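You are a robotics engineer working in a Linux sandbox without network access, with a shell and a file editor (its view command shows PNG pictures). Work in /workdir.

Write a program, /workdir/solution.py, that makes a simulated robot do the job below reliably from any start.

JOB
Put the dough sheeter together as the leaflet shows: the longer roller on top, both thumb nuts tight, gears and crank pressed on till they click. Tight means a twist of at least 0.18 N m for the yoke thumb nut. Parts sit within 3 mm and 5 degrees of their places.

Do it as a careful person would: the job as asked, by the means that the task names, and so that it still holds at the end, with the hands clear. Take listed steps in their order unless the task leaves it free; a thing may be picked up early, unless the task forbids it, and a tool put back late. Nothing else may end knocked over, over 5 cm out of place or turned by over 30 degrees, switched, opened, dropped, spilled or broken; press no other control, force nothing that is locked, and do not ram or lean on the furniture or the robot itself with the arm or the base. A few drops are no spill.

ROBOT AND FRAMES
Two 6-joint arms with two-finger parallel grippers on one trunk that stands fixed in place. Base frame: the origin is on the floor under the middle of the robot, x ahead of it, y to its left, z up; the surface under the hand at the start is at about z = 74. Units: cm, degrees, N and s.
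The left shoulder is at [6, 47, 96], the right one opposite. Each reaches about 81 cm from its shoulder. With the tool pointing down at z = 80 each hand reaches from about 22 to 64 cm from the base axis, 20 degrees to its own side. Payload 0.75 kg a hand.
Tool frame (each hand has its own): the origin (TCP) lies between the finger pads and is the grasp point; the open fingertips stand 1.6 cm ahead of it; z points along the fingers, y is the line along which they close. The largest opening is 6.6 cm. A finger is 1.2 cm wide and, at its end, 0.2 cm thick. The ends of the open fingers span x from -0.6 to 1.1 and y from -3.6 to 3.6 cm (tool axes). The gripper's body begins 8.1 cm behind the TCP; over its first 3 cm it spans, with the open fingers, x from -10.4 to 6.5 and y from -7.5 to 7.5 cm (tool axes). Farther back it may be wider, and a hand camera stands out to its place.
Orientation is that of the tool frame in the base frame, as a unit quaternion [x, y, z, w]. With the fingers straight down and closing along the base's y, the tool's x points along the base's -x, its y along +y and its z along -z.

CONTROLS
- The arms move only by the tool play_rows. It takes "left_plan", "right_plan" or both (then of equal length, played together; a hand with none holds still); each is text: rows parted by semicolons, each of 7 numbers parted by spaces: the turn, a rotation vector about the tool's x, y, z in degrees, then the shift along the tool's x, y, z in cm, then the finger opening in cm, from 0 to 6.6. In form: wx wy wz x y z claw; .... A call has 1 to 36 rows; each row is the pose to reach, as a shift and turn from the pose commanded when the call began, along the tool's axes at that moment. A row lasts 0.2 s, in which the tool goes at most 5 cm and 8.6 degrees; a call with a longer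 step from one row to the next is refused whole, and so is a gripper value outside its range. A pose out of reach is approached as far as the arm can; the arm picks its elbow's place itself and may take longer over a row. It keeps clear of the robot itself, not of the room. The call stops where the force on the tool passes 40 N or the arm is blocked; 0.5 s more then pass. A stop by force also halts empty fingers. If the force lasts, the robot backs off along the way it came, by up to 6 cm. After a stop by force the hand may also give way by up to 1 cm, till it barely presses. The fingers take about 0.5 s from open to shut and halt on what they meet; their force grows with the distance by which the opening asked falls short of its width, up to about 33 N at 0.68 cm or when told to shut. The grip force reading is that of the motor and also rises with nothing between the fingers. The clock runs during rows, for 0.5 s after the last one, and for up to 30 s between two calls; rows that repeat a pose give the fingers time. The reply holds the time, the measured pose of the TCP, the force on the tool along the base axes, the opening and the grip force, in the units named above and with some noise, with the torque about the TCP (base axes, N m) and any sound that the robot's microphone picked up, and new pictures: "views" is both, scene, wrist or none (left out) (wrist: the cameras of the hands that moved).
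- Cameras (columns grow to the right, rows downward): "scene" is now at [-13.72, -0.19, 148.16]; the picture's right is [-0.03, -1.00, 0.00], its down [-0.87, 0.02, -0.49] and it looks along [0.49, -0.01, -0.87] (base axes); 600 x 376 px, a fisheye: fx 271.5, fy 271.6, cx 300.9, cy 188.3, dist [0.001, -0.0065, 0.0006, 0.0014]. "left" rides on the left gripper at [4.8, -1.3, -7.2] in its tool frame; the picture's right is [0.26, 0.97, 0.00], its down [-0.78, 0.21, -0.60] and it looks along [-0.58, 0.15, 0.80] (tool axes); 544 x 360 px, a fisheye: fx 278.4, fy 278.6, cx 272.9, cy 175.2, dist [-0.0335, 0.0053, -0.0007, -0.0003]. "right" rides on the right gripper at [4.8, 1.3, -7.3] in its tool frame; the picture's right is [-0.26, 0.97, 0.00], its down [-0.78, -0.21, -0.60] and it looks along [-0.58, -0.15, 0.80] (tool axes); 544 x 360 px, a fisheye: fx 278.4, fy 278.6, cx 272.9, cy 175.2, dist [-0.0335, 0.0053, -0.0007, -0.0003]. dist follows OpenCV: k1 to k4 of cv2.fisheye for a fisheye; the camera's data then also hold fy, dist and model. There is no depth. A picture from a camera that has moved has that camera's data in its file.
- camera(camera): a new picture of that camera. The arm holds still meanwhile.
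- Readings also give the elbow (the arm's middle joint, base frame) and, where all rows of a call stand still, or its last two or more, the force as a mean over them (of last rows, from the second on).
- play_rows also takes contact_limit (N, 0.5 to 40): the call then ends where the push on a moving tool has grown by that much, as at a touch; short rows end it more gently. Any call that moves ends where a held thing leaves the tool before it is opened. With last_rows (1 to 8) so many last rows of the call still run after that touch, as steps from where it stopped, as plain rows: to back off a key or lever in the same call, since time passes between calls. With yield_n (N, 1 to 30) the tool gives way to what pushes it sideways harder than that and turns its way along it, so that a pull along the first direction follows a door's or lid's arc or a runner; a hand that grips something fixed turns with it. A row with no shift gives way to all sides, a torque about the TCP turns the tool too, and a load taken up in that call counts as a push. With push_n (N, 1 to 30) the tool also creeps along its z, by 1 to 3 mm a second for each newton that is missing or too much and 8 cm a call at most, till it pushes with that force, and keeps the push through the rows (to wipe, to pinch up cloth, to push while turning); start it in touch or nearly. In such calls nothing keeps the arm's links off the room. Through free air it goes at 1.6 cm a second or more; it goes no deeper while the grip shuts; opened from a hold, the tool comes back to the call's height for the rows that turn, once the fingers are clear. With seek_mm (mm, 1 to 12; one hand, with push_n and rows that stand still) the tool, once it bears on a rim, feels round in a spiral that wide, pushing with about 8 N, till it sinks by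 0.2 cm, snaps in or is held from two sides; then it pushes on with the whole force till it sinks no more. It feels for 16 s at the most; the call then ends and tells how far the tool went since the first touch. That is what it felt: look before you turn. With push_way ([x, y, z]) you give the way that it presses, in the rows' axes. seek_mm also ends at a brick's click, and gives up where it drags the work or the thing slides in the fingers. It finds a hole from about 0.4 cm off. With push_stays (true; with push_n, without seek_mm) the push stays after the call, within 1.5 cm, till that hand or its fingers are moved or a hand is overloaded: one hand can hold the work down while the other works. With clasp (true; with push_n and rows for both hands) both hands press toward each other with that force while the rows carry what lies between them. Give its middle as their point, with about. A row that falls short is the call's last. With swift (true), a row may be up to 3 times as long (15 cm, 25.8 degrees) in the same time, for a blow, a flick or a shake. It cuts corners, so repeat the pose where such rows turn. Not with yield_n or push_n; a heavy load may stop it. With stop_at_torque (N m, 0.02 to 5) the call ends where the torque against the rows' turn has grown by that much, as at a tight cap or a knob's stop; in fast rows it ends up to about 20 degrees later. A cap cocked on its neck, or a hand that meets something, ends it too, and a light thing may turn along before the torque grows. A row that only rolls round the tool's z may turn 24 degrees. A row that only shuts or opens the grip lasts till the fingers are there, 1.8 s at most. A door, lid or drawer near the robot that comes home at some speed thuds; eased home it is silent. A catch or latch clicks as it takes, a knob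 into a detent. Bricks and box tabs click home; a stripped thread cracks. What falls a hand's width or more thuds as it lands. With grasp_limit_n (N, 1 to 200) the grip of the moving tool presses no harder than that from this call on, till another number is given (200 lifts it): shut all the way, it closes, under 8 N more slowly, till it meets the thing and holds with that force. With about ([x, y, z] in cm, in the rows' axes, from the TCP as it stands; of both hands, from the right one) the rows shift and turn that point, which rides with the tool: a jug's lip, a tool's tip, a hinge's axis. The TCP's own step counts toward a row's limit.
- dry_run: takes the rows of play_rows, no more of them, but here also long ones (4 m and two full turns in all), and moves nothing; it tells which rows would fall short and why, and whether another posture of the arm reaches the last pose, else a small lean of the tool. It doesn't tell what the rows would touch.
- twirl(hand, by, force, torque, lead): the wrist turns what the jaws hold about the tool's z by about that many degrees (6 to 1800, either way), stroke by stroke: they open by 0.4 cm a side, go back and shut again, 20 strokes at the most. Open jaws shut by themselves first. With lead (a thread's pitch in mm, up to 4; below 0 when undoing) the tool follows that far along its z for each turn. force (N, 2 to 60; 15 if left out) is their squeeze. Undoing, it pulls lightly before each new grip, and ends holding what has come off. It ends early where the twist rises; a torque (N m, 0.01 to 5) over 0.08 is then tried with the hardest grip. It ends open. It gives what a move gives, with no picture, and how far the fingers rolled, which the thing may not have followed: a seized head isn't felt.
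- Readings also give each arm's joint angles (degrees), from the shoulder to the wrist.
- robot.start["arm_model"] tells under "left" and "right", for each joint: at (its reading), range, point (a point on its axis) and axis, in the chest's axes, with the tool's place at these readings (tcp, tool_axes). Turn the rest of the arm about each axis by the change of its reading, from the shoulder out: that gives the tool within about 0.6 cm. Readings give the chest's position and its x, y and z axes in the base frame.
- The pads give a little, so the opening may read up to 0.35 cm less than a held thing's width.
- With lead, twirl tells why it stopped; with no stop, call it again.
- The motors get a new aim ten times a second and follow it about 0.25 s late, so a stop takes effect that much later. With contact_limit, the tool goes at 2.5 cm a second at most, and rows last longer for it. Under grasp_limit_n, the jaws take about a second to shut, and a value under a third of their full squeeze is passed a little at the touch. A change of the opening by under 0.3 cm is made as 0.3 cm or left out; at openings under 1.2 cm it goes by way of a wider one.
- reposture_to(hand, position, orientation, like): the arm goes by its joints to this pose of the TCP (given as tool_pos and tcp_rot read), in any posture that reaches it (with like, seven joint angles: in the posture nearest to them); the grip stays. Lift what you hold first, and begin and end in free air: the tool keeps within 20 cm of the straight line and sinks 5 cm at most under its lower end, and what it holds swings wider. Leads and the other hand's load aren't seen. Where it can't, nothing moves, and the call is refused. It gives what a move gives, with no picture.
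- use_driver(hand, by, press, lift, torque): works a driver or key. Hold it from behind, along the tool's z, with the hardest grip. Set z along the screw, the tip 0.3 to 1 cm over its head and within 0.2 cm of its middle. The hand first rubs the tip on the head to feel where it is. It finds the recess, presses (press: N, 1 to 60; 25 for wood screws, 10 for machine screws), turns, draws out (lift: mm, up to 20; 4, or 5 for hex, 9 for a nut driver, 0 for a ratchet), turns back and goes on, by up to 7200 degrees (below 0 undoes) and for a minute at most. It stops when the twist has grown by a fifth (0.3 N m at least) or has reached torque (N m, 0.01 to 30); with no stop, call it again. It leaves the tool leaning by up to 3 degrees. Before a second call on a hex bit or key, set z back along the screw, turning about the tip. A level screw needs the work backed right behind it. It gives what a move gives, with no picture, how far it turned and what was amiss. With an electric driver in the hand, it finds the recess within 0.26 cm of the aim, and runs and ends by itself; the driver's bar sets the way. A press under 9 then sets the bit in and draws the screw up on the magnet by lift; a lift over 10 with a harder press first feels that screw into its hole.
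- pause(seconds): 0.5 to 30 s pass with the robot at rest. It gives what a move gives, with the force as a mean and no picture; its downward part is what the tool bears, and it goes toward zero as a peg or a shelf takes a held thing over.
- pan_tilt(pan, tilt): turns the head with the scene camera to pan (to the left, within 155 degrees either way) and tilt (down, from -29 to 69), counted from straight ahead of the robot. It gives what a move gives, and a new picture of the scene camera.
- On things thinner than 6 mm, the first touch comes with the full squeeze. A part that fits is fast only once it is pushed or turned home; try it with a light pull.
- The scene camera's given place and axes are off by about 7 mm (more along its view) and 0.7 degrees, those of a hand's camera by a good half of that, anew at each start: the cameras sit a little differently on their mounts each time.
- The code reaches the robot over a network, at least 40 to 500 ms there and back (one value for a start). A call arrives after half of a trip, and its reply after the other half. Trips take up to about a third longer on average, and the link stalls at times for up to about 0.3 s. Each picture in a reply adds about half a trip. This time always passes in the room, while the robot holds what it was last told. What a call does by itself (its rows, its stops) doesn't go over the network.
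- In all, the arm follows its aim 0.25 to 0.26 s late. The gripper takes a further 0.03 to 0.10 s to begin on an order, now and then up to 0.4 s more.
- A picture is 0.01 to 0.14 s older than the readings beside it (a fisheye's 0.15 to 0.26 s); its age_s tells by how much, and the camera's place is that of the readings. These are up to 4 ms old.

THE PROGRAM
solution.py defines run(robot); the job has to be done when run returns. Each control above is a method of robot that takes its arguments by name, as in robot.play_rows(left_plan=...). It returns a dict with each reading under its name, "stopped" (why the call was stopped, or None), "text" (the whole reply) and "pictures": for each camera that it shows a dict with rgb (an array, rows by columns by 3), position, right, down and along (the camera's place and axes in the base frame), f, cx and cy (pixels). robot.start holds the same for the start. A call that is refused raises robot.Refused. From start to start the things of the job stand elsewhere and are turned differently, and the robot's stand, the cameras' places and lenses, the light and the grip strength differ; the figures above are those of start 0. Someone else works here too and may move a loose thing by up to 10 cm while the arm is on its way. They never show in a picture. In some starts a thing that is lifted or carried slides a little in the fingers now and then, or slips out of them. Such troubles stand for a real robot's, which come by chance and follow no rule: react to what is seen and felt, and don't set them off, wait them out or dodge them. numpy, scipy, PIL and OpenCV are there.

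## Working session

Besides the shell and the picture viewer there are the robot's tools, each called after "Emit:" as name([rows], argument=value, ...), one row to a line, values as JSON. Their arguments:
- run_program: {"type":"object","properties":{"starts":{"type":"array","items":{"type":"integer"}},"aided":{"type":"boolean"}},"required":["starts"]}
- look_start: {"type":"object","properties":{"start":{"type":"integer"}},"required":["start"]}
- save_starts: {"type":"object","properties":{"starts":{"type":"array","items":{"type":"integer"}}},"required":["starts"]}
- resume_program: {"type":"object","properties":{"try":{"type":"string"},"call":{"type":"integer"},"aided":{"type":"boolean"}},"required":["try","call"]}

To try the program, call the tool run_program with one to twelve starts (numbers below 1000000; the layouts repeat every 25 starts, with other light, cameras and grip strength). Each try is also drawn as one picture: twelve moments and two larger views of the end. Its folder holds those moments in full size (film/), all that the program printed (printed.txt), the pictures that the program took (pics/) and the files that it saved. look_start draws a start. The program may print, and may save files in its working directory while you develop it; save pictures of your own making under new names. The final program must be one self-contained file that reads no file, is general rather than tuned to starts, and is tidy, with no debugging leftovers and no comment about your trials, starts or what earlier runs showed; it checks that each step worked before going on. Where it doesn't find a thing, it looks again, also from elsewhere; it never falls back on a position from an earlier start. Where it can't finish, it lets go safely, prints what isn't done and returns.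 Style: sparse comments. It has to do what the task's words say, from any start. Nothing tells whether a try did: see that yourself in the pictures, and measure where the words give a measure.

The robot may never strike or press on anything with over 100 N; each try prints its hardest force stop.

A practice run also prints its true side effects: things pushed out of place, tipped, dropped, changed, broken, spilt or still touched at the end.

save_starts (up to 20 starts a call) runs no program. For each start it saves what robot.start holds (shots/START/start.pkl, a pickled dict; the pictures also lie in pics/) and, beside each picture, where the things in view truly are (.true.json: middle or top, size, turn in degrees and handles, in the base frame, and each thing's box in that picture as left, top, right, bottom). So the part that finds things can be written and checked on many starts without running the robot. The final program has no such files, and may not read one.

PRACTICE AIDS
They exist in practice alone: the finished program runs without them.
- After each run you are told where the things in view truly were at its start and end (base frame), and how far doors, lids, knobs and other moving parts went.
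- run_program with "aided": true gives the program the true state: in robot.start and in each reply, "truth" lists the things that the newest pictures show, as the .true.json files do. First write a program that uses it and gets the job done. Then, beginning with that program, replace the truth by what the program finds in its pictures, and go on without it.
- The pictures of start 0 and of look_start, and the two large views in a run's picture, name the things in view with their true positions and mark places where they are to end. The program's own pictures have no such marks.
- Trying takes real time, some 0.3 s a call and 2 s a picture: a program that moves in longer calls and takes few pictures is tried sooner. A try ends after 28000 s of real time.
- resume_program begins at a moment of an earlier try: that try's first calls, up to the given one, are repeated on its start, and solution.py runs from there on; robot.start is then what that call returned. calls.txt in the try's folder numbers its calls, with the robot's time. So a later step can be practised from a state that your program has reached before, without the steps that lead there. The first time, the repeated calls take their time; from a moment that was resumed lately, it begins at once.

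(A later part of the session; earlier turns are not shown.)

```bash
cd /workdir; wc -l src/*.py; cat src/85_job.py; cat src/83_check.py
```

```text
   173 src/10_space.py
   185 src/20_shapes.py
   184 src/30_sight.py
   209 src/40_arm.py
   224 src/50_room.py
    98 src/55_calib.py
   290 src/60_kinds.py
   230 src/65_spot.py
   112 src/70_cell.py
   241 src/71_survey.py
   213 src/72_plan.py
   119 src/73_push.py
   237 src/80_handle.py
   147 src/81_rake.py
    95 src/82_nuts.py
    92 src/83_check.py
   158 src/85_job.py
  3007 total


# ---------------------------------------------------------------- the job

class Assembly(Checking):
    def pick_up(self, seat):
        """Ends with a part for the seat in a hand."""
        for _ in range(8):
            self.look_for(self.kinds.values(), min(self.patience, 6))
            self.patience = 6 * self.complete()
            if not any(part.certain for part in self.loose(seat.kind)):
                self.look_for([seat.kind], 15)
            plans = [(Planner(self, part).fetch(seat), part) for part in self.loose(seat.kind) if part.certain]
            if not plans:
                self.doubt = self.top.astype(float)
                raise Setback(f'no {seat.kind.name} was found')
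            plans.sort(key=lambda plan: plan[0][0])
            # A yoke that lies awkwardly goes first, while the other can still serve as a rake.
            (cost, first, _), part = plans[-1 if seat.kind.name == 'yoke' and plans[-1][0][0] > 2 * RELAY_COST else 0]
            if part.kind.colour != 'steel' and min(cost, 80) > AWKWARD + 10 * self.raked.count(seat):
                self.raked.append(seat)
                if self.rake_out(part):
                    continue
            if first is None:
                raise Setback(f'the {seat.kind.name} cannot be reached')
            say(seat.name, 'cost', cost, first.arm.hand, 'direct' if _.site.seat else 'relay', part.centre, 't', self.robot.t, 'call', self.robot.n)  # dbg
            ready = self.hover(part, first)
            if ready:
                return self.take(*ready)
            if not any(norm(other.centre - part.centre) > 0.8 for other in self.loose(seat.kind)):
                self.mishaps.append(first.tool)
        raise Setback(f'no {seat.kind.name} could be taken up')

    def bring(self, seat):
        """Ends with a part for the seat in a hand, just before the seat."""
        if any(part.kind is not seat.kind for part in self.held.values()):
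            self.lay_aside()
        for _ in range(8):
            if not self.held:
                self.pick_up(seat)
            (arm, part), = self.held.items()
            stance = Planner(self, part).onward(arm, seat)
            if not stance.site.seat:
                self.lay(stance)
                continue
            self.move(arm, arm.chain.joints(stance.clear), rest=2)
            view = arm.look()
            if self.check_hold(arm, view):
                return Approach(arm, part, stance, self.frame_near(view, seat), self.frame)
        raise Setback(f'the {seat.name} could not be brought to the frame')

    def put_in(self, approach):
        arm, part, seat = approach.arm, approach.part, approach.seat
        say('  short', approach.short, 'z', arm.tool[:3, 2], arm.hand)  # dbg
        part.seat, part.home = seat, shift(seat.thread * Z) @ self.frame @ approach.home
        arm.way_out = approach.tool(seat.depth + 2)
        self.mishaps.append(approach.tool(approach.short))
        approach.line_up(seat.catches[0])
        for catch in seat.catches:
            approach.feel_past(catch)
        if seat.snaps:
            approach.press_home()
        elif not seat.thread:
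            approach.lower()
        say('  down', approach.left, approach.offset, arm.reading('wrist_force'))  # dbg
        self.mishaps.pop()
        self.let_go(arm, arm.width + 0.6)
        part.pose = part.home
        if abs(arm.tool[:3, 1] @ self.frame[:3, :3] @ seat.way) > 0.15:
            arm.way_out = arm.way_out @ shift(-2.5 * Z)
            arm.slide(arm.tool @ shift(-2.5 * Z))
        arm.back_out()
        if not self.seated(part, arm):
            raise Setback(f'the {seat.name} is not down in its seat')

    def tighten(self, nut):
        home = self.frame @ nut.seat.pose
        turning = Turning(*best_stroke(self, nut, home))
        arm, above = turning.arm, shift(3 * Z) @ turning.tools[0]
        say('tighten', arm.hand, above[:3, 2], turning.angles[-1])  # dbg
        self.go(arm, arm.chain.joints(above), NUT_OPENING)
        pose = self.read_seat(arm.look(), arm, nut)
        height, twists = self.shortfall(nut.seat, nut.pose if pose is None else pose), [0, 0]
        arm.way_out = above
        for _ in range(int(8 + 12 * 360 / turning.angles[-1])):
            turned, resisted = turning.run_down(height)
            height -= PITCH * turned / 360
            nut.pose = shift(max(height, 0) * Z) @ home
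            if height < (0.3 if resisted else -0.25):
                twists = sorted(twists + turning.twist_home())
            if twists[-2] > TIGHT or twists[-1] > 1.25 * TIGHT or height < -0.45:
                break
        arm.back_out()
        most = twists[-1]
        if most > TIGHT:
            nut.pose = home
        down, name = self.seated(nut, arm, thread=0), nut.seat.name
        if down and most < 0.15:
            nut.pose = home @ flips(1.2)[1]
            self.take_back(nut)
            raise Setback(f'the {name} spins freely and has to be turned over')
        if not (down and most > TIGHT):
            raise Setback(f'the {name} is not tight on its yoke')

    def fit(self, seat):
        if seat.name == 'red gear':
            mate = self.occupant(self.seats[self.seats.index(seat) - 1])
            phase = untwist(inverse(self.frame @ mate.seat.pose) @ mate.pose)[5]
            seat.turns = spin(Z, 18 - phase) @ turns_about(Z, 36)
        part = self.occupant(seat)
        if part and not self.seated(part):
            self.take_back(part)
        if not self.occupant(seat):
            self.put_in(self.bring(seat))
        if seat.thread:
            self.tighten(self.occupant(seat))

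    def persist(self, step, *arguments, tries=7):
        """Repeats a step until it has worked."""
        for left in reversed(range(tries)):
            try:
                self.recover()
                return step(*arguments)
            except (Setback, self.robot.Refused) as setback:
                note('SETBACK', *[a.name for a in arguments], str(setback).split(';')[0][-70:], 'call', self.robot.n)  # dbg
                if not left:
                    raise Setback(str(setback)) from None

    def assemble(self):
        if self.calibration is None:
            self.persist(self.set_up, tries=3)
        for seat in self.seats:
            if seat not in self.done:
                keep(self, f's{self.seats.index(seat)}')  # dbg
                if seat.name == 'left yoke':
                    with contextlib.suppress(Setback):
                        self.persist(self.gather, tries=3)
                self.persist(self.fit, seat)
                self.done.append(seat)

    def clear_hands(self):
        """Lays down what a hand still holds, and draws both arms back."""
        self.lay_aside()
        for arm in self.arms:
            self.park(arm)


def run(robot):
    job = Assembly(robot)
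    try:
        job.assemble()
        print('The dough sheeter is put together.')
    except Setback as setback:
        print(f'Stopped, since {setback}. Not done:', ', '.join(seat.name for seat in job.seats if seat not in job.done))
    try:
        job.persist(job.clear_hands, tries=4)
    except Setback as setback:
        print(f'The hands are not clear: {setback}.')


# ---------------------------------------------------------------- checking a seat

class Checking(Raking):
    def colour_of(self, view, arm, part, others):
        """How much of what the picture should show of a part has its colour."""
        glance = self.glance(view, arm)
        if glance is None:
            return 0
        pixels = np.argwhere(glance.silhouette(part.kind.painted, part.pose))[:, ::-1]
        pixels = pixels[view.inside(pixels)][::len(pixels) // 300 + 1]
        if not len(pixels):
            return 0
        reach = norm(part.centre - view.eye) + np.linspace(-1, 1, 100) * part.kind.shape.radius
        points = view.eye + view.rays(pixels)[:, None] * reach[:, None]
        inside = part.kind.solid.nearest(carry(inverse(part.pose), points)) < 0
        shown = inside.any(1) & ~view.hidden(points[np.arange(len(points)), inside.argmax(1)], others)
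        return view.lookup(glance.shares[part.kind.colour], pixels[shown]).sum() / (shown.sum() + 5)

    def read_seat(self, view, arm, part):
        """The pose of a part in its seat, or on the way into it, if the picture plainly shows it there."""
        seat, shape = part.seat, part.kind.shape
        log_view(self, view, arm, part, 'seated')  # dbg
        tweak = self.frame_near(view, seat) @ inverse(self.frame)
        others = [(other, tweak @ T) for other, T in self.scenery([part])]
        axes = tweak @ self.frame @ shift(seat.pose[:3, 3])
        along = np.abs(seat.way)
        swings = turns_about(Z, 30) if seat.kind.name == 'crank' else [EYE]
        steps = lattice(np.arange(-0.75, seat.depth + 0.3, 0.15), np.arange(-16, 17, 4) if seat.snaps else [0])
        moves = axes @ twist(np.c_[-steps[:, :1] * seat.way, steps[:, 1:] * along]) @ inverse(axes)
        spread = np.r_[0.04 + 0.16 * along, 0.7 + 4 * seat.snaps * along]
        guesses = [T for swing in swings
                   for T in rank_moves(view, shape, tweak @ part.home @ swing, moves, others, keep=max(3 // len(swings), 1))]
        fits = [fit_edges([view], shape, T, spread, axes, others, (4, 3, 2)) for T in [tweak @ part.pose, *guesses]]
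        fit = max(fits, key=lambda fit: fit.quality + 0.08 * (fit is fits[0]))
        colour = self.colour_of(view, arm, Part(part.kind, fit.pose), others)
        say('  seated', fit.quality, fit.support, colour, 'short', self.shortfall(seat, inverse(tweak) @ fit.pose))  # dbg
        if fit.support > 25 and (fit.quality > 0.66 or fit.quality + colour ** 2 / 2 > 0.8):
            return inverse(tweak) @ fit.pose
        return None

    def shortfall(self, seat, pose):
        middle = seat.kind.shape.centre * (Z if seat.snaps else 1)
        return (carry(seat.pose, middle) - carry(inverse(self.frame) @ pose, middle)) @ seat.way

    def view_seat(self, part):
        """Brings a camera to where it sees much of a seated part, from the side. Returns the arm."""
        shape, others, fingers, choices = part.kind.shape, self.scenery([part]), fingers_shape(OPEN), []
        for arm in self.arms:
            for q in self.viewpoints(arm, np.tile(part.centre, (1500, 1)), (16, 26), lowest=15)[:25]:
                tool = arm.chain.tool(q)
                view = arm.lens.copy(tool @ arm.mount, None)
                view.screens = [(fingers, tool)]
                *_, rate, weights = view.edges(shape, part.pose, others)
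                choices.append((np.abs(rate @ self.frame[:3, :3] @ part.seat.way) @ weights / (15 + travel(arm.q, q)), arm, q))
        if not choices:
            raise Setback(f'the {part.seat.name} cannot be looked at')
        _, arm, q = max(choices, key=lambda choice: choice[0])
        self.go(arm, q, OPEN)
        return arm

    def seated(self, part, arm=None, thread=1):
        """Looks whether a part is down in its seat, a nut but for its thread. One that is not there at all is lost."""
        seat, stuck = part.seat, []
        for look in range(5):
            arm = arm if arm and not look else self.view_seat(part)
            pose = self.read_seat(arm.look(), arm, part)
            if pose is None:
                continue
            if part.clicked or (self.shortfall(seat, pose) < 0.38 + thread * seat.thread and not seat.snaps):
                part.pose = part.pose @ spin(Z, seat.snaps * untwist(inverse(part.pose) @ pose)[5])
                return True
            stuck.append(pose)
            if len(stuck) == 2:
                part.pose = pose
                return False
        if part.clicked:
            return True
        self.forget(part)
        raise Setback(f'the {seat.name} is not in its seat')

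    def take_back(self, part):
        """Draws a stuck part out again."""
        seat, planner, turns = part.seat, Planner(self, part), part.kind.turns
        out = -(seat.depth + 3 - self.shortfall(seat, part.pose)) * self.frame[:3, :3] @ seat.way
        site = Site(part.pose @ turns, np.zeros(len(turns)), seat, np.tile(out, (len(turns), 1)))
        stance = planner.search([site, *planner.relay_sites(80), seat_site(seat, self.frame)], part.kind.grips)[1]
        if stance is None:
            raise Setback(f'the {seat.name} is stuck out of reach')
        self.go(stance.arm, stance.arm.chain.joints(stance.clear), self.widest(part, stance))
        self.take(part, stance)
```

```bash
cd /workdir; cat src/80_handle.py
```

```text
# ---------------------------------------------------------------- taking, laying down, putting in

class Handling(Survey):
    def widest(self, part, stance):
        """The widest opening, up to a generous one, with which the hand gets to the part."""
        obstacles, way, width = self.obstacles(but=[part]), glide(stance.clear, stance.tool, 1.0), float(stance.grip.widths)
        spares = [s for s in (2.4, 1.8, 1.2) if width + s <= OPEN]
        return width + next((s for s in spares if obstacles.hand_gap(hand_body(round(width + s, 1)), way, 0.3).min() > 0.12), SPARE)

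    def hover(self, part, stance):
        """Looks at a part from where its taking begins. Returns part and stance as they now are, if they still serve."""
        arm = stance.arm
        self.go(arm, arm.chain.joints(stance.clear), self.widest(part, stance))
        found = self.observe(arm.look(), arm, part)
        say('  hover', found and untwist(inverse(shift(part.centre)) @ found.pose @ inverse(part.pose) @ shift(part.centre)), found and found.clarity, len(self.parts))  # dbg
        if found is None or norm(found.centre - part.centre) > 0.8:
            return None
        poses = found.pose @ found.kind.turns
        pose = poses[norm(poses - stance.pose, axis=(1, 2)).argmin()]
        fresh = Planner(self, found).stance(arm, Site(pose[None], np.zeros(1)), stance.grip)
        if fresh.pose is None or norm((fresh.clear - stance.clear)[:3, 3]) > 2:
            return None
        return found, fresh

    def take(self, part, stance):
        arm, opening = stance.arm, self.widest(part, stance)
        if abs(opening - arm.opening) > 0.1:
            arm.grip(opening)
        arm.way_out = stance.clear
        self.mishaps.append(stance.tool)
        arm.slide(stance.tool, pace=1.2, contact_limit=20)
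        arm.settle(stance.tool, [0.15, 0.15, 0.1, 2, 2, 2], tries=3)
        say('  at part', err(arm, stance.tool), 'open', arm.opening)  # dbg
        if norm(carry(arm.tool, TIP) - carry(stance.tool, TIP)) > 0.5:
            raise Setback(f'the fingers did not get round the {part.kind.name}')
        if stance.grip.costs >= MAKESHIFT:
            arm.grip(0, force=6)
        arm.grip(0)
        say('  width', arm.width, 'of', stance.grip.widths, 'z', arm.tool[:3, 2], arm.reading('wrist_force'))  # dbg
        if arm.width < 0.15 or abs(arm.width + 0.1 - stance.grip.widths) > (0.45 if stance.grip.costs < MAKESHIFT else 1.3):
            arm.grip(opening)
            raise Setback(f'the {part.kind.name} is not gripped as meant')
        self.mishaps.pop()
        part.seat, part.clicked = None, False
        centring = shift(-carry(inverse(arm.tool) @ stance.tool, TIP)[1] * Y)
        part.grasp, self.held[arm], arm.load = centring @ inverse(arm.tool) @ part.pose, part, part.kind.weight
        if stance.grip.widths - arm.width > 0.55:
            part.grasp = part.kind.squeezed(part.grasp, arm.width)
        if shoulder_torque(arm.chain.joints(np.array([stance.tool, stance.clear])), arm.load).max() > LIFT_LIMIT:
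            self.heave(arm)
        else:
            arm.back_out(pace=1.5)
        self.check_hold(arm, arm.look())

    def heave(self, arm):
        """Lifts a load that lies too far out for the shoulder: the elbow raises it and the wrist draws it in."""
        obstacles, body = self.obstacles(), self.body(arm)
        bent = arm.q - min(11, arm.q[2] - 21) * np.eye(6)[2]
        raised = arm.chain.joints(shift((arm.chain.links(bent)[3] - arm.chain.links(arm.q)[3])[:3, 3]) @ arm.tool)
        q = raised + self.rng.uniform([0, 0, -4, -30, 0, -30], [0, 0, 25, 30, 75, 30], (600, 6))
        q = q[slack(q) > 2]
        costs = np.maximum(shoulder_torque(q, arm.load), LIFT_LIMIT - 0.4) + 0.002 * norm(q - raised, axis=1)
        path = next((way for way in (joint_line(raised, end) for end in q[costs.argsort()])
                     if obstacles.gap(arm.chain, body, way[::-1], 1.3).min() > 1.2), [raised])
        say('  heave', arm.q, raised, path[-1], shoulder_torque(np.array([arm.q, path[-1]]), arm.load))  # dbg
        arm.follow(np.vstack([joint_line(arm.q, raised), path]), pace=1.5, rest=2)
        arm.way_out = None

    def check_hold(self, arm, view):
        """Whether the held part still sits in the fingers as it did; its grasp is brought up to date."""
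        part, tips = self.held[arm], arm.tool @ shift(TIP)
        shape, expected, others = part.kind.shape, arm.tool @ part.grasp, self.scenery()
        log_view(self, view, arm, None, 'hold')  # dbg
        if arm.width < 0.15:
            raise Setback(f'the {part.kind.name} is not in the fingers')
        firm = fit_edges([view], shape, expected, [0.05, 0.03, 0.02, 0.3, 0.3, 0.6], tips, others, (4, 3, 2))
        moves = tips @ twist(lattice(np.arange(-0.8, 0.81, 0.1), [0], np.arange(-0.3, 1.01, 0.1), [0], np.arange(-42, 43, 6), [0])) @ inverse(tips)
        fits = []
        for guess in tips @ spin(Y, np.array([0, 60, -60, 120, -120, 180])) @ inverse(tips) @ expected:
            fits += [fit_edges([view], shape, T, [0.15, 0.04, 0.15, 1, 5, 1], tips, others, (4, 3, 2))
                     for T in [guess] + rank_moves(view, shape, guess, moves, others)]
            loose = max(fits, key=lambda fit: fit.quality)
            if max(firm.quality, loose.quality) > 0.45:
                break
        slid = loose.quality > 1.2 * firm.quality
        for _ in range(3 * slid):
            loose = max(loose, fit_edges([view], shape, loose.pose, [0.3, 0.04, 0.3, 2, 5, 2], tips, others, (7, 4, 3, 2)),
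                        key=lambda fit: fit.quality)
        say('  hold', 'SLID' if slid else '', untwist(inverse(tips) @ firm.pose @ inverse(expected) @ tips), 'q', firm.quality, '| loose', untwist(inverse(tips) @ loose.pose @ inverse(expected) @ tips), loose.quality)  # dbg
        part.pose, part.steady = (loose.pose, loose.quality > 0.52) if slid else (firm.pose, firm.quality > 0.35)
        part.grasp = inverse(arm.tool) @ part.pose
        dbg('hold', view, [(shape, part.pose)], carry(tips, np.zeros(3)), 120)  # dbg
        return part.steady and not slid

    def let_go(self, arm, opening):
        part = self.held.pop(arm)
        part.pose, arm.load = arm.tool @ part.grasp, 0.0
        arm.grip(opening)

    def lay(self, stance):
        arm = stance.arm
        part = self.held[arm]
        self.move(arm, arm.chain.joints(stance.clear))
        arm.way_out = stance.clear
        arm.slide(shift(0.4 * Z) @ stance.tool, pace=1.2)
        arm.slide(shift(-0.15 * Z) @ stance.tool, pace=0.3)
        say('  laid', stance.pose[:3, 3], err(arm, stance.tool), arm.reading('wrist_force'))  # dbg
        self.let_go(arm, self.widest(part, stance) + 0.1)
        part.pose = shift((TABLE - part.kind.lowest(stance.pose)) * Z) @ stance.pose
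        arm.back_out()
        self.observe(arm.look(), arm, part)

    def lay_aside(self):
        for arm, part in list(self.held.items()):
            self.lay(Planner(self, part).aside(arm))

    def give_up(self, arm):
        """Opens the hand. A part that was entering its seat is looked for there first, any other on the table."""
        part = self.held[arm]
        self.let_go(arm, arm.width + 0.6)
        if part.seat:
            part.pose = part.home
        else:
            self.forget(part)

    def recover(self):
        """After a setback: backs out into free air. A hand that stays caught lets go."""
        for arm in self.arms:
            for attempt in range(4):
                if arm in self.held and (arm.width < 0.15 or attempt == 2):
                    self.give_up(arm)
                if arm.way_out is None:
                    break
                try:
                    arm.back_out()
                except Setback:
                    arm.resume()
            arm.way_out = None
        for part in self.held.values():
            part.seat = None

    def frame_near(self, view, seat):
        """The frame's pose as this picture has it, which makes up for what the calibration leaves."""
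        about = self.frame @ shift(seat.short_by(seat.catches[0].distance)[:3, 3])
        others = [(part.kind.shape, part.pose) for part in self.parts if part.seat or part in self.held.values()]
        fit = fit_edges([view], self.frame_shape, self.frame, [0.1, 0.1, 0.03, 0.15, 0.15, 0.2], about, others, (4, 3, 2))
        say('  frame', untwist(inverse(about) @ fit.pose @ inverse(self.frame) @ about), 'q', fit.quality, fit.support)  # dbg
        return fit.pose if fit.quality > 0.45 else self.frame


class Approach:
    """A held part on its way into a seat. Distances count back from the seat, twists are in the frame's axes."""

    def __init__(self, arm, part, stance, frame, nominal):
        self.arm, self.part, self.seat, self.frame = arm, part, stance.site.seat, frame
        planned, centre = inverse(nominal) @ stance.pose, part.kind.shape.centre
        self.short = (carry(self.seat.pose, centre) - carry(planned, centre)) @ self.seat.way
        self.home = shift(self.short * self.seat.way) @ planned
        self.origin = self.seat.pose[:3, 3]

    def tool(self, distance, sway=np.zeros(6)):
        return (self.frame @ shift(self.origin - distance * self.seat.way) @ twist(sway) @ shift(-self.origin)
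                @ self.home @ inverse(self.part.grasp))

    @property
    def offset(self):
        """How the part stands off its seat, as a twist."""
        return untwist(shift(-self.origin) @ inverse(self.frame) @ self.arm.tool @ self.part.grasp @ inverse(self.home) @ shift(self.origin))

    @property
    def left(self):
        return -self.offset[:3] @ self.seat.way

    def line_up(self, catch):
        along, before = np.abs(self.seat.way), self.tool(catch.distance + 0.4, catch.lean + np.zeros(6))
        self.arm.slide(before, pace=1.2)
        self.arm.settle(before, np.r_[0.08 + 0.17 * along, 1 - 0.2 * along], self.frame[:3, :3],
                        carry(self.part.grasp @ inverse(self.home), self.origin), tries=3)
        say('  lined up', self.offset)  # dbg

    def snags(self, catch):
        say('  feel', catch.distance, 'left', self.left, self.offset, self.arm.reading('wrist_force'))  # dbg
        return self.left > catch.distance - catch.sink

    def feel_past(self, catch):
        """Presses on. A part that snags is swayed, then drawn back and offered anew a little to one side.

        On a shaft's end it may skid sideways; it then starts farther back, so that the skid takes it over the shaft.
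        """
        turn = np.radians(np.arange(0, 361, 30))
        circle, skid = np.c_[np.cos(turn), np.sin(turn), np.sin(2 * turn)] @ catch.sways, np.zeros(6)
        for aside in [np.zeros(6), *0.17 * circle[[6, 0, 3, 9]]]:
            lean = catch.lean + aside - skid
            if aside.any() or self.left > catch.distance + 0.8:
                self.arm.slide(self.tool(catch.distance + 0.3, lean), pace=0.8, rest=int(aside.any()))
            self.arm.slide(self.tool(catch.distance - catch.press, lean), pace=0.35)
            drift = (self.offset - lean)[:3] * (self.seat.way == 0)
            lean[:3] -= np.clip(drift, -0.3, 0.3)
            for radius in (0.1, 0.18, 0.26)[:2 if aside.any() else 3]:
                if norm(drift) < 0.55 and self.snags(catch):
                    self.arm.follow(self.arm.chain.joints(self.tool(catch.distance - catch.press, lean + radius * circle)), pace=0.14)
            if not self.snags(catch):
                return
            if norm(drift) > 1 and not self.seat.snaps:
                break
            skid[:3] = 0.2 * unit(drift + 1e-9) * (self.seat.snaps and norm(drift) > 0.55)
        raise Setback(f'the {self.seat.name} does not go in')

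    def lower(self):
        """Takes the part down to its seat, or to where it is dropped from."""
        goal = self.short if self.short > 0.1 else -0.25
        for more in (0, 0.4):
            self.arm.slide(self.tool(goal - more), pace=0.7)
            if self.left < self.short + 0.35:
                return
        raise Setback(f'the {self.seat.name} does not go down')

    def press_home(self):
        """Pushes straight and ever harder until the part snaps on."""
        arm, way, trim = self.arm, self.frame[:3, :3] @ self.seat.way, np.zeros(3)
        arm.sounds.clear()
        arm.slide(self.tool(0.05), pace=0.5)
        for force in (9, 16, 21, 25, 29, 33, 37):
            if arm.heard('snap', 'click'):
                break
            felt = arm.push(force * way + trim, carry(self.frame, self.origin))
            say('  press', force, felt, self.offset, arm.sounds)  # dbg
            trim += np.clip(0.5 * (force * way - felt), -2, 2)
        arm.play([arm.slack_aim()])
        self.part.clicked = arm.heard('snap', 'click')
        if not self.part.clicked:
            raise Setback(f'the {self.seat.name} did not click')


def err(arm, goal, pt=TIP): return np.r_[carry(arm.tool, pt) - carry(goal, pt), untwist(arm.tool @ inverse(goal))[3:]]  # dbg
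```

```bash
cd /workdir; cat src/40_arm.py src/72_plan.py
```

```text
# ---------------------------------------------------------------- the arms

OPEN = 6.6
PARKED = np.array([-5, -35, 122, 0, 80, 0.0])
# How far the joints give to weight (degrees per N m) and to friction (degrees, and more per N m).
SAG = np.array([0, 0.135, 0.15, 0.5, 0.3, 0])
STICK = np.array([0.13, 0.35, 0.25, 0.17, 0.2, 0.25])
STICK_LOADED = np.array([0, 0.05, 0.06, 0, 0, 0])
GIVE = np.array([0.97, 0.15, 0.2, 0.75, 0.5, 2])
SCATTER = np.array([0.05, 0.12, 0.15, 0.12, 0.12, 0.15])


class Stopped(Setback):
    pass


class Arm:
    """One arm. Its readings are off by constant joint offsets, which the calibration finds."""

    def __init__(self, robot, hand, side):
        self.robot, self.hand, self.side = robot, hand, side
        self.nominal = Chain(side, shift(robot.start['chest position']) @ shift([6, -47 * side, 0]))
        self.chain = self.nominal
        self.offsets = np.zeros(6)
        axes = [[-0.2562 * side, 0.9666, 0], [-0.776, -0.2057 * side, -0.5962], [-0.5762, -0.1528 * side, 0.8029]]
        self.design_mount = self.mount = twist(untwist(rigid(np.transpose(axes), [4.84, 1.27 * side, -7.26])))
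        self.opening, self.load = OPEN, 0.0
        self.learned = np.zeros((2, 6))
        self.finger_shapes, self.sounds = {}, []
        self.lens = View(robot.start['pictures'][hand])
        self.note(robot.start)
        self.aim, self.lost = None, True
        self.way_out = None

    def note(self, reply):
        """Takes in a reply; the joint angles are sharpened with the other rounded readings."""
        self.reply = reply
        self.sounds += re.findall(r'^heard: (.*)', reply.get('text', ''), re.M)
        q = np.delete(np.array(self.reading('joint angles'), float), 2)
        tool = self.nominal.tool(q)
        turn = Rotation.from_quat(self.reading('tcp_rot')) * Rotation.from_matrix(tool[:3, :3]).inv()
        miss = np.r_[self.reading('tool_pos') - tool[:3, 3], turn.as_rotvec(degrees=True)]
        noise = np.repeat([0.012, 0.05], 3)
        A = self.nominal.jacobian(q) / noise[:, None]
        self.read = q + np.linalg.solve(A.T @ A + np.eye(6) / 0.035 ** 2, A.T @ (miss / noise))

    def reading(self, name):
        return np.array(self.reply[f'{self.hand}_{name}'])

    @property
    def q(self):
        return self.read + self.offsets

    @property
    def tool(self):
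        return self.chain.tool(self.q)

    @property
    def width(self):
        return float(self.reading('width'))

    def fingers(self):
        gap = round(self.width, 2)
        if gap not in self.finger_shapes:
            self.finger_shapes = {gap: fingers_shape(gap)}
        return self.finger_shapes[gap]

    def look(self):
        picture = self.robot.camera(camera=self.hand)['pictures'][self.hand]
        return View(picture, self.tool @ self.mount, [(self.fingers(), self.tool)])

    def reposed(self, read, view):
        """An earlier picture, placed by the present calibration."""
        tool = self.chain.tool(read + self.offsets)
        view.pose, view.screens = tool @ self.mount, [(view.screens[0][0], tool)]
        return view

    def lead(self, q, way):
        """How far the aim has to run ahead of joints that move one way (+1 or -1)."""
        torques = self.chain.weight_torques(q, self.load)
        return (way * (STICK + STICK_LOADED * np.abs(torques)) - SAG * torques
                + np.where(way > 0, self.learned[1], self.learned[0]))

    def slack_aim(self):
        """The aim that leaves the arm where it stands, with no pull on its friction."""
        return self.read + (self.lead(self.q, np.ones(6)) + self.lead(self.q, -np.ones(6))) / 2

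    def resume(self):
        """Gives the arm a known aim, where it stands. It has to be in free air."""
        aim = self.slack_aim()
        T = self.nominal.tool(aim)
        self.note(self.robot.reposture_to(
            hand=self.hand, position=T[:3, 3].tolist(), like=np.insert(aim, 2, 0).tolist(),
            orientation=Rotation.from_matrix(T[:3, :3]).as_quat().tolist()))
        self.aim, self.lost = aim, False

    def send(self, steps, **options):
        """Plays poses relative to the present aim."""
        rows = ';'.join(' '.join(f'{v:.4f}' for v in (*d[3:], *d[:3], self.opening)) for d in untwist(steps))
        self.note(self.robot.play_rows(**{f'{self.hand}_plan': rows}, **options))
        return self.reply['stopped'] or ('a pose is out of reach' if 'out of reach' in self.reply['text'] else None)

    def play(self, aims, **options):
        """Plays aims for the joints, with more rows between those that lie too far apart."""
        aims = np.vstack([self.aim, aims])
        T = self.nominal.tool(aims)
        d = untwist(inverse(T[:-1]) @ T[1:])
        turns = np.abs(np.diff(aims, axis=0))
        parts = np.where(turns[:, :5].any(1), np.maximum(norm(d[:, :3], axis=1) / 4.7, norm(d[:, 3:], axis=1) / 8.2), turns[:, 5] / 23)
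        rows = np.vstack([np.linspace(a, b, int(n) + 2)[1:] for a, b, n in zip(aims, aims[1:], parts)])
        for batch in np.array_split(rows, -(-len(rows) // 36)):
            stopped = self.send(inverse(self.nominal.tool(self.aim)) @ self.nominal.tool(batch), **options)
            self.aim = self.read.copy() if stopped else batch[-1]
            if stopped:
                self.lost = True
                raise Stopped(f'the {self.hand} arm stopped: {stopped}')

    def follow(self, path, pace=3.5, rest=0, extra=0.0, **options):
        """Follows joint angles at pace (cm a row), with the aim led by what weight and friction take."""
        path = np.vstack([self.q, path])
        T = self.chain.tool(path)
        d = untwist(inverse(T[:-1]) @ T[1:])
        cost = np.max([norm(d[:, :3], axis=1), norm(d[:, 3:], axis=1) / 2.1, np.abs(np.diff(path, axis=0)).max(1) / 3], 0)
        clock = np.r_[0, np.cumsum(cost / pace + 1e-9)]
        rows = int(clock[-1] + min(clock[-1], 1.5)) + 1
        speed = np.minimum(1, (np.minimum(np.arange(rows), np.arange(rows)[::-1]) + 1) / 2.5)
        times = np.r_[0, np.cumsum(speed)] / speed.sum() * clock[-1]
        path = np.column_stack([np.interp(times, clock, angles) for angles in path.T])
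        leads = self.lead(path, 1), self.lead(path, -1)
        lead, anchor, way, aims = self.aim - self.read, path[0], np.zeros(6), []
        for k in range(1, len(path)):
            moves = np.abs(path[k] - anchor) > 0.03
            way = np.where(moves, np.sign(path[k] - anchor), way)
            anchor = np.where(moves, path[k], anchor)
            wanted = np.where(moves, np.where(way > 0, leads[0][k], leads[1][k]) + extra, lead)
            if k == 1 and np.abs(wanted - lead).max() > 0.5:
                aims.append(path[0] - self.offsets + lead + 0.75 * (wanted - lead))
            lead = wanted
            aims.append(anchor - self.offsets + lead)
        self.play(aims + aims[-1:] * rest, **options)
        return way

    def learn(self, goal, way):
        miss = np.clip(goal - self.q, -0.5, 0.5)
        self.learned += 0.2 * miss * [way < 0, way > 0]

    def settle(self, goal, tolerance, axes=np.eye(3), point=TIP, tries=6):
        """Nudges joints until a point of the tool is within tolerance (shift and turn, along axes) of its goal."""
        extra = np.zeros((2, 6))
        for _ in range(tries):
            tool = self.tool
            turn = untwist(goal @ inverse(tool))[3:]
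            miss = np.r_[(carry(goal, point) - carry(tool, point)) @ axes, turn @ axes] / tolerance
            if np.abs(miss).max() < 1:
                return True
            J = self.chain.jacobian(self.q)
            J = np.r_[axes.T @ (J[:3] + np.radians(np.cross(J[3:].T, tool[:3, :3] @ point)).T), axes.T @ J[3:]]
            J /= np.asarray(tolerance)[:, None]
            choices = []
            for used in lattice(*[[0, 1]] * 6)[1:]:
                A = J * used
                step = np.linalg.solve(A.T @ A + 0.3 * np.eye(6), A.T @ miss)
                step[np.abs(step) < 0.035] = 0
                noise = ((J * SCATTER * (step != 0)) ** 2).sum()
                choices.append((((J @ step - miss) ** 2).sum() + 0.3 * noise + 1e3 * (not step.any()), step))
            step = min(choices, key=lambda choice: choice[0])[1]
            wanted = self.q + step
            way = self.follow([wanted], extra=np.where(step > 0, extra[1], extra[0]))
            extra += np.clip(wanted - self.q, -0.6, 0.6) * [way < 0, way > 0]
        return False

    def slide(self, goal, pace=1.5, **options):
        """Moves the tool straight to a pose."""
        path = self.chain.joints(glide(self.tool, goal))
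        if slack(path).min() < -4 or np.abs(np.diff(np.vstack([self.q, path]), axis=0)).max() > 25:
            raise Setback(f'the {self.hand} arm cannot go straight there')
        return path[-1], self.follow(path, pace, **options)

    def back_out(self, pace=1.2):
        """Leaves a tight spot by the way that was noted on going in."""
        self.slide(self.way_out, pace, rest=2)
        if norm((self.tool - self.way_out)[:3, 3]) > 2.5:
            raise Setback(f'the {self.hand} hand is caught')
        self.way_out = None

    def push(self, force, at):
        """Presses from where the arm stands with a force (N, base axes) through a point. Returns the force felt.

        A hard push ends as a blocked arm, but only after it has come to its full force.
        """
        J = self.chain.jacobian(self.q)
        moment = np.cross(at - self.tool[:3, 3], force) / 100
        try:
            self.play([self.slack_aim() + GIVE * (np.degrees(J[:3]).T @ force / 100 + J[3:].T @ moment)] * 4)
        except Stopped as stop:
            if 'left the tool' in str(stop):
                raise
            return force
        return -self.reading('mean force')

    def heard(self, *words):
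        return any(word in sound for sound in self.sounds for word in words)

    def grip(self, opening, force=200):
        self.opening = float(np.clip(opening, 0, OPEN))
        if self.send(np.array([EYE]), grasp_limit_n=force):
            self.aim, self.lost = self.read.copy(), True


# ---------------------------------------------------------------- choosing arm and grip

HOVER = 5.5
RELAY_COST = 12


def posture_cost(arm, q, load=0.0):
    room = slack(q - arm.offsets)
    strains = (10 - room) / 5, (60 - q[..., 2]) / 15, (shoulder_torque(q, load) - LIFT_LIMIT + 0.5) / 0.45
    return np.where(room > 1.2, (np.maximum(0, strains) ** 2).sum(0), np.inf)


@dataclass(eq=False)
class Site:
    """Poses of a part that serve alike, each with a cost; at a seat also with the shift that takes the part clear."""
    poses: np.ndarray
    costs: np.ndarray
    seat: Seat = None
    outs: np.ndarray = None

    def exits(self, tools, i):
        """Tool poses from which to come and to which to go, the best first."""
        if self.seat:
            return [shift(self.outs[i]) @ tools]
        back = -tools[..., :3, 2]
        return [shift(far * unit(back + up * Z)) @ tools for far, up in ((HOVER, 0.3), (HOVER, 0), (HOVER, 3), (2.5, 0))]


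def table_site(kind, pose, cost=0.0):
    return Site(pose @ kind.turns, np.full(len(kind.turns), cost))


def seat_site(seat, frame, turns=None):
    turns = next(t for t in (turns, seat.turns, seat.kind.turns) if t is not None)
    shorts = np.repeat(seat.shorts, len(turns))
    outs = -(seat.depth + 3 - shorts)[:, None] * (frame[:3, :3] @ seat.way)
    return Site(frame @ products(seat.short_by(seat.shorts), turns), 1.5 * shorts, seat, outs)


@dataclass
class Stance:
    """How an arm stands at a site: the part's pose, the tool's, and the tool's when it is clear."""
    cost: float = np.inf
    arm: Arm = None
    site: Site = None
    grip: Grips = None
    pose: np.ndarray = None
    tool: np.ndarray = None
    clear: np.ndarray = None


class Planner:
    """Chooses how to take one part to its seat: straight, or by laying it down and gripping it anew."""

    def __init__(self, place, part, filled=()):
        self.place, self.part, self.kind = place, part, part.kind
        bulk = place.bulk(but=[part]) + [b.at(place.frame @ seat.pose) for seat in filled for b in seat.kind.bulk]
        self.obstacles, self.standing = Obstacles(bulk), Obstacles(bulk[1:])
        balls = hand_body(3.0).balls.reshape(-1, 4)
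        self.hull = balls[ConvexHull(balls[:, :3]).vertices]

    def clears_table(self, tools):
        return (tools[..., 2, :3] @ self.hull[:, :3].T - self.hull[:, 3]).min(-1) + tools[..., 2, 3] > TABLE

    def reach_costs(self, arm, site, grips):
        """For each pose of the site and each grip, by the joints and the table alone."""
        tools = site.poses[:, None] @ grips
        costs = np.full(tools.shape[:2], np.inf)
        above = self.clears_table(tools)
        tools, i = tools[above], np.nonzero(above)[0]
        q, there = arm.chain.joints(tools), arm.chain.joints(site.exits(tools, i)[-1])
        shunned = sum(7 * np.exp(-(norm(tools[:, :3, :3] - T[:3, :3], axis=(1, 2)) / 0.5) ** 2) * (norm((tools - T)[:, :3, 3], axis=1) < 4)
                      for T in self.place.mishaps)
        strain = posture_cost(arm, np.array([q, there]), self.kind.weight * (1.25 if site.seat else 1)).max(0)
        costs[above] = np.where(np.abs(there - q).max(-1) < 50, site.costs[i] + shunned + strain, np.inf)
        return costs

    def stance(self, arm, site, grip):
        """The best pose of the site that leaves room for the hand."""
        costs = self.reach_costs(arm, site, grip.tools[None])[:, 0]
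        body = hand_body(round(grip.widths + (0.5 if site.seat else SPARE), 1))
        order = [i for i in np.argsort(costs) if np.isfinite(costs[i])]
        tools = site.poses @ grip.tools
        best = Stance()
        for i in itertools.compress(order, self.obstacles.hand_gap(body, tools[order], 0.2) > 0.1):
            for k, clear in enumerate(site.exits(tools[i], i)):
                if costs[i] + k >= best.cost:
                    break
                way = glide(tools[i], clear, 1.0)
                q = arm.chain.joints(way)
                if slack(q - arm.offsets).min() < 1 or self.obstacles.gap(arm.chain, body, q, 0.2).min() < 0.1:
                    continue
                cost = costs[i] + k
                if not site.seat:
                    if self.kind.solid.hand_gap(body, inverse(site.poses[i]) @ glide(tools[i], clear, 0.3)[:12], 0.1).min() < 0.03:
                        cost += 10 if self.part in self.place.held.values() else np.inf
                    swept = self.standing.nearest(carry(way[1:] @ inverse(grip.tools), self.kind.outline[::5]))
                    cost += 6 * (1 - self.standing.hand_gap(body, way, 1.0).min()) ** 2 + 15 * (swept.min() < 0)
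                if cost < best.cost:
                    best = Stance(cost, arm, site, grip, site.poses[i], tools[i], clear)
        return best

    def random_tools(self, count):
        """Tool poses, in the part's axes, that have the fingertips somewhere in it."""
        rng = self.place.rng
        points = carry(self.part.pose, self.kind.outline[rng.integers(len(self.kind.outline), size=(count, 2))].mean(1))
        points[:, 2] = rng.uniform(TABLE + 0.2, np.maximum(points[:, 2], TABLE + 0.6))
        return (inverse(self.part.pose) @ shift(points) @ spin(Z, rng.uniform(0, 360, count)) @ spin(X, 180 + rng.normal(0, 12, count))
                @ spin(Y, rng.uniform(-70, 60, count)) @ shift(-TIP))

    def makeshift_grips(self, count):
        """Random grips, for a part that lies awkwardly."""
        pose = self.part.pose
        site, found = Site(pose[None], np.zeros(1)), NO_GRIPS
        for some in np.array_split(self.random_tools(count), count // 4000):
            for arm in self.place.arms:
                grips = self.kind.makeshift_grips(some[np.isfinite(self.reach_costs(arm, site, some)[0])][:400])
                grips = grips[grips.gaps(self.obstacles, pose, SPARE, 0.2) > 0.1]
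                found += grips[grips.gaps(self.kind.solid, EYE, SPARE, 0.1) > 0.05]
            if len(found) > 300:
                break
        return found[np.argsort(found.costs)[:120]]

    def relay_sites(self, count, drop=0.0, rests=None):
        """Free places on the table or so high over it, mostly where both arms reach; dearer where a missing part may lie."""
        place, rng, kind, n = self.place, self.place.rng, self.kind, 60 * count
        spots = np.c_[rng.uniform([23, -45], [60, 45], (n, 2)), np.full(n, TABLE + drop)]
        far = np.max([norm(spots - arm.chain.base[:3, 3], axis=1) for arm in place.arms], 0)
        spots = spots[rng.random(n) < np.where(far < 66, 1, 0.08)]
        rests = np.array(rests or kind.rests[:1] * 2 + kind.rests)
        poses = shift(spots) @ spin(Z, rng.uniform(0, 360, len(spots))) @ rests[rng.integers(len(rests), size=len(spots))]
        points = kind.outline[::len(kind.outline) // 30]
        inner, unsure = place.inland(2), fatten(place.suspicion() > 0.1, 1) & (not place.complete())
        free = (T for T in poses if self.standing.nearest(carry(T, points)).min() > 3 and place.cell_values(inner, carry(T, points)).all())
        return [table_site(kind, T, 8 * place.cell_values(unsure, carry(T, points)).mean()) for T in itertools.islice(free, count)]

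    def search(self, sites, grips, holder=None):
        """The cheapest chain of grips from the first site to the last: its cost and its first two stances.

        With a holder, the part is in that arm's hand, by the last of the grips.
        """
        arms = self.place.arms
        holds = list(itertools.product(arms, range(len(grips))))
        costs = np.array([np.concatenate([self.reach_costs(arm, site, grips.tools).min(0) for arm in arms]) for site in sites])
        fees = np.array([RELAY_COST + 0.03 * norm((site.poses[0] - sites[-1].poses[0])[:3, 3]) for site in sites[:-1]] + [0])
        if sites[-1].seat:
            costs[-1, np.tile(grips.costs, len(arms)) >= MAKESHIFT] = np.inf
        stances = {}
        if holder:
            hold = holds.index((holder, len(grips) - 1))
            costs[:, np.arange(len(holds)) % len(grips) == len(grips) - 1] += np.where(np.array(arms) == holder, 0, np.inf)
            costs[0] = np.where(np.arange(len(holds)) == hold, 0, np.inf)
            stances[0, hold] = None
        for _ in range(1500):
            ahead = np.r_[np.full(len(sites) - 1, np.inf), 0]
            for _ in range(4):
                onward = (costs + (ahead + fees)[:, None])[1:]
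                totals = costs + np.tile(grips.costs, len(arms)) + onward.min(0)
                ahead[:-1] = totals[:-1].min(1)
            if not np.isfinite(ahead[0]):
                break
            chain, at = [], 0
            while at != len(sites) - 1 and len(chain) < 8:
                hold = totals[at].argmin()
                chain += [(at, hold), (1 + onward[:, hold].argmin(), hold)]
                at = chain[-1][0]
            unchecked = [link for link in chain[:1] + chain[:0:-1] if link not in stances]
            if not unchecked:
                return ahead[0], stances[chain[0]], stances[chain[1]]
            for at, hold in unchecked:
                arm, k = holds[hold]
                stances[at, hold] = self.stance(arm, sites[at], grips[k])
                costs[at, hold] = stances[at, hold].cost
                if stances[at, hold].pose is None:
                    break
        return np.inf, None, None

    def fetch(self, seat):
        """The cost of bringing the part from the table to the seat, and how to take it up."""
        start, goal, grips = table_site(self.kind, self.part.pose), seat_site(seat, self.place.frame), self.kind.grips
        plans = [self.search([start, goal], grips)]
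        for relays, samples, good in ((60, 12000, RELAY_COST), (120, 120000, 1e3)):
            if min(plan[0] for plan in plans) > good:
                grips = self.kind.grips + self.makeshift_grips(samples)
                plans.append(self.search([start, *self.relay_sites(relays), goal], grips))
        if min(plan[0] for plan in plans) > 1e3 and not self.kind.upright(self.part.pose):
            plans.append(self.search([start, table_site(self.kind, self.part.pose, RELAY_COST)], grips))
        return min(plans, key=lambda plan: plan[0])

    def onward(self, arm, seat):
        """Where to take the part that an arm holds: to its seat, or to a place on the table."""
        firm = self.part.steady and self.kind.holds_firmly(inverse(self.part.grasp))
        held = self.part.grip(arm.width, 0 if firm else MAKESHIFT)
        goal = seat_site(seat, self.place.frame)
        stance = self.stance(arm, goal, held) if firm else Stance()
        for relays, drop in ((80, 0), (80, 0.25), (240, 0.25)):
            if stance.cost > 2 * RELAY_COST:
                found = self.search([goal, *self.relay_sites(relays, drop), goal], self.kind.grips + held[None], arm)
                if found[2]:
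                    return found[2]
        return stance if stance.arm else self.aside(arm)

    def aside(self, arm):
        """Where to lay down the part that an arm holds: upright, if need be by letting it topple, or else in any way."""
        kind, held = self.kind, self.part.grip(arm.width)
        ways = [(0, kind.rests[:1]), (0.25, kind.rests[:1]), *((0.5, kind.tilted(angle)) for angle in (30, 45, 55))]
        for drop, rests in ways + [(drop, kind.rests) for drop in (0, 0.6, 1.5)]:
            stances = [self.stance(arm, site, held) for site in self.relay_sites(100, drop, rests)]
            if any(stance.arm for stance in stances):
                return min(stances, key=lambda stance: stance.cost)
        raise Setback(f'there is no place to lay the {kind.name} down')
```

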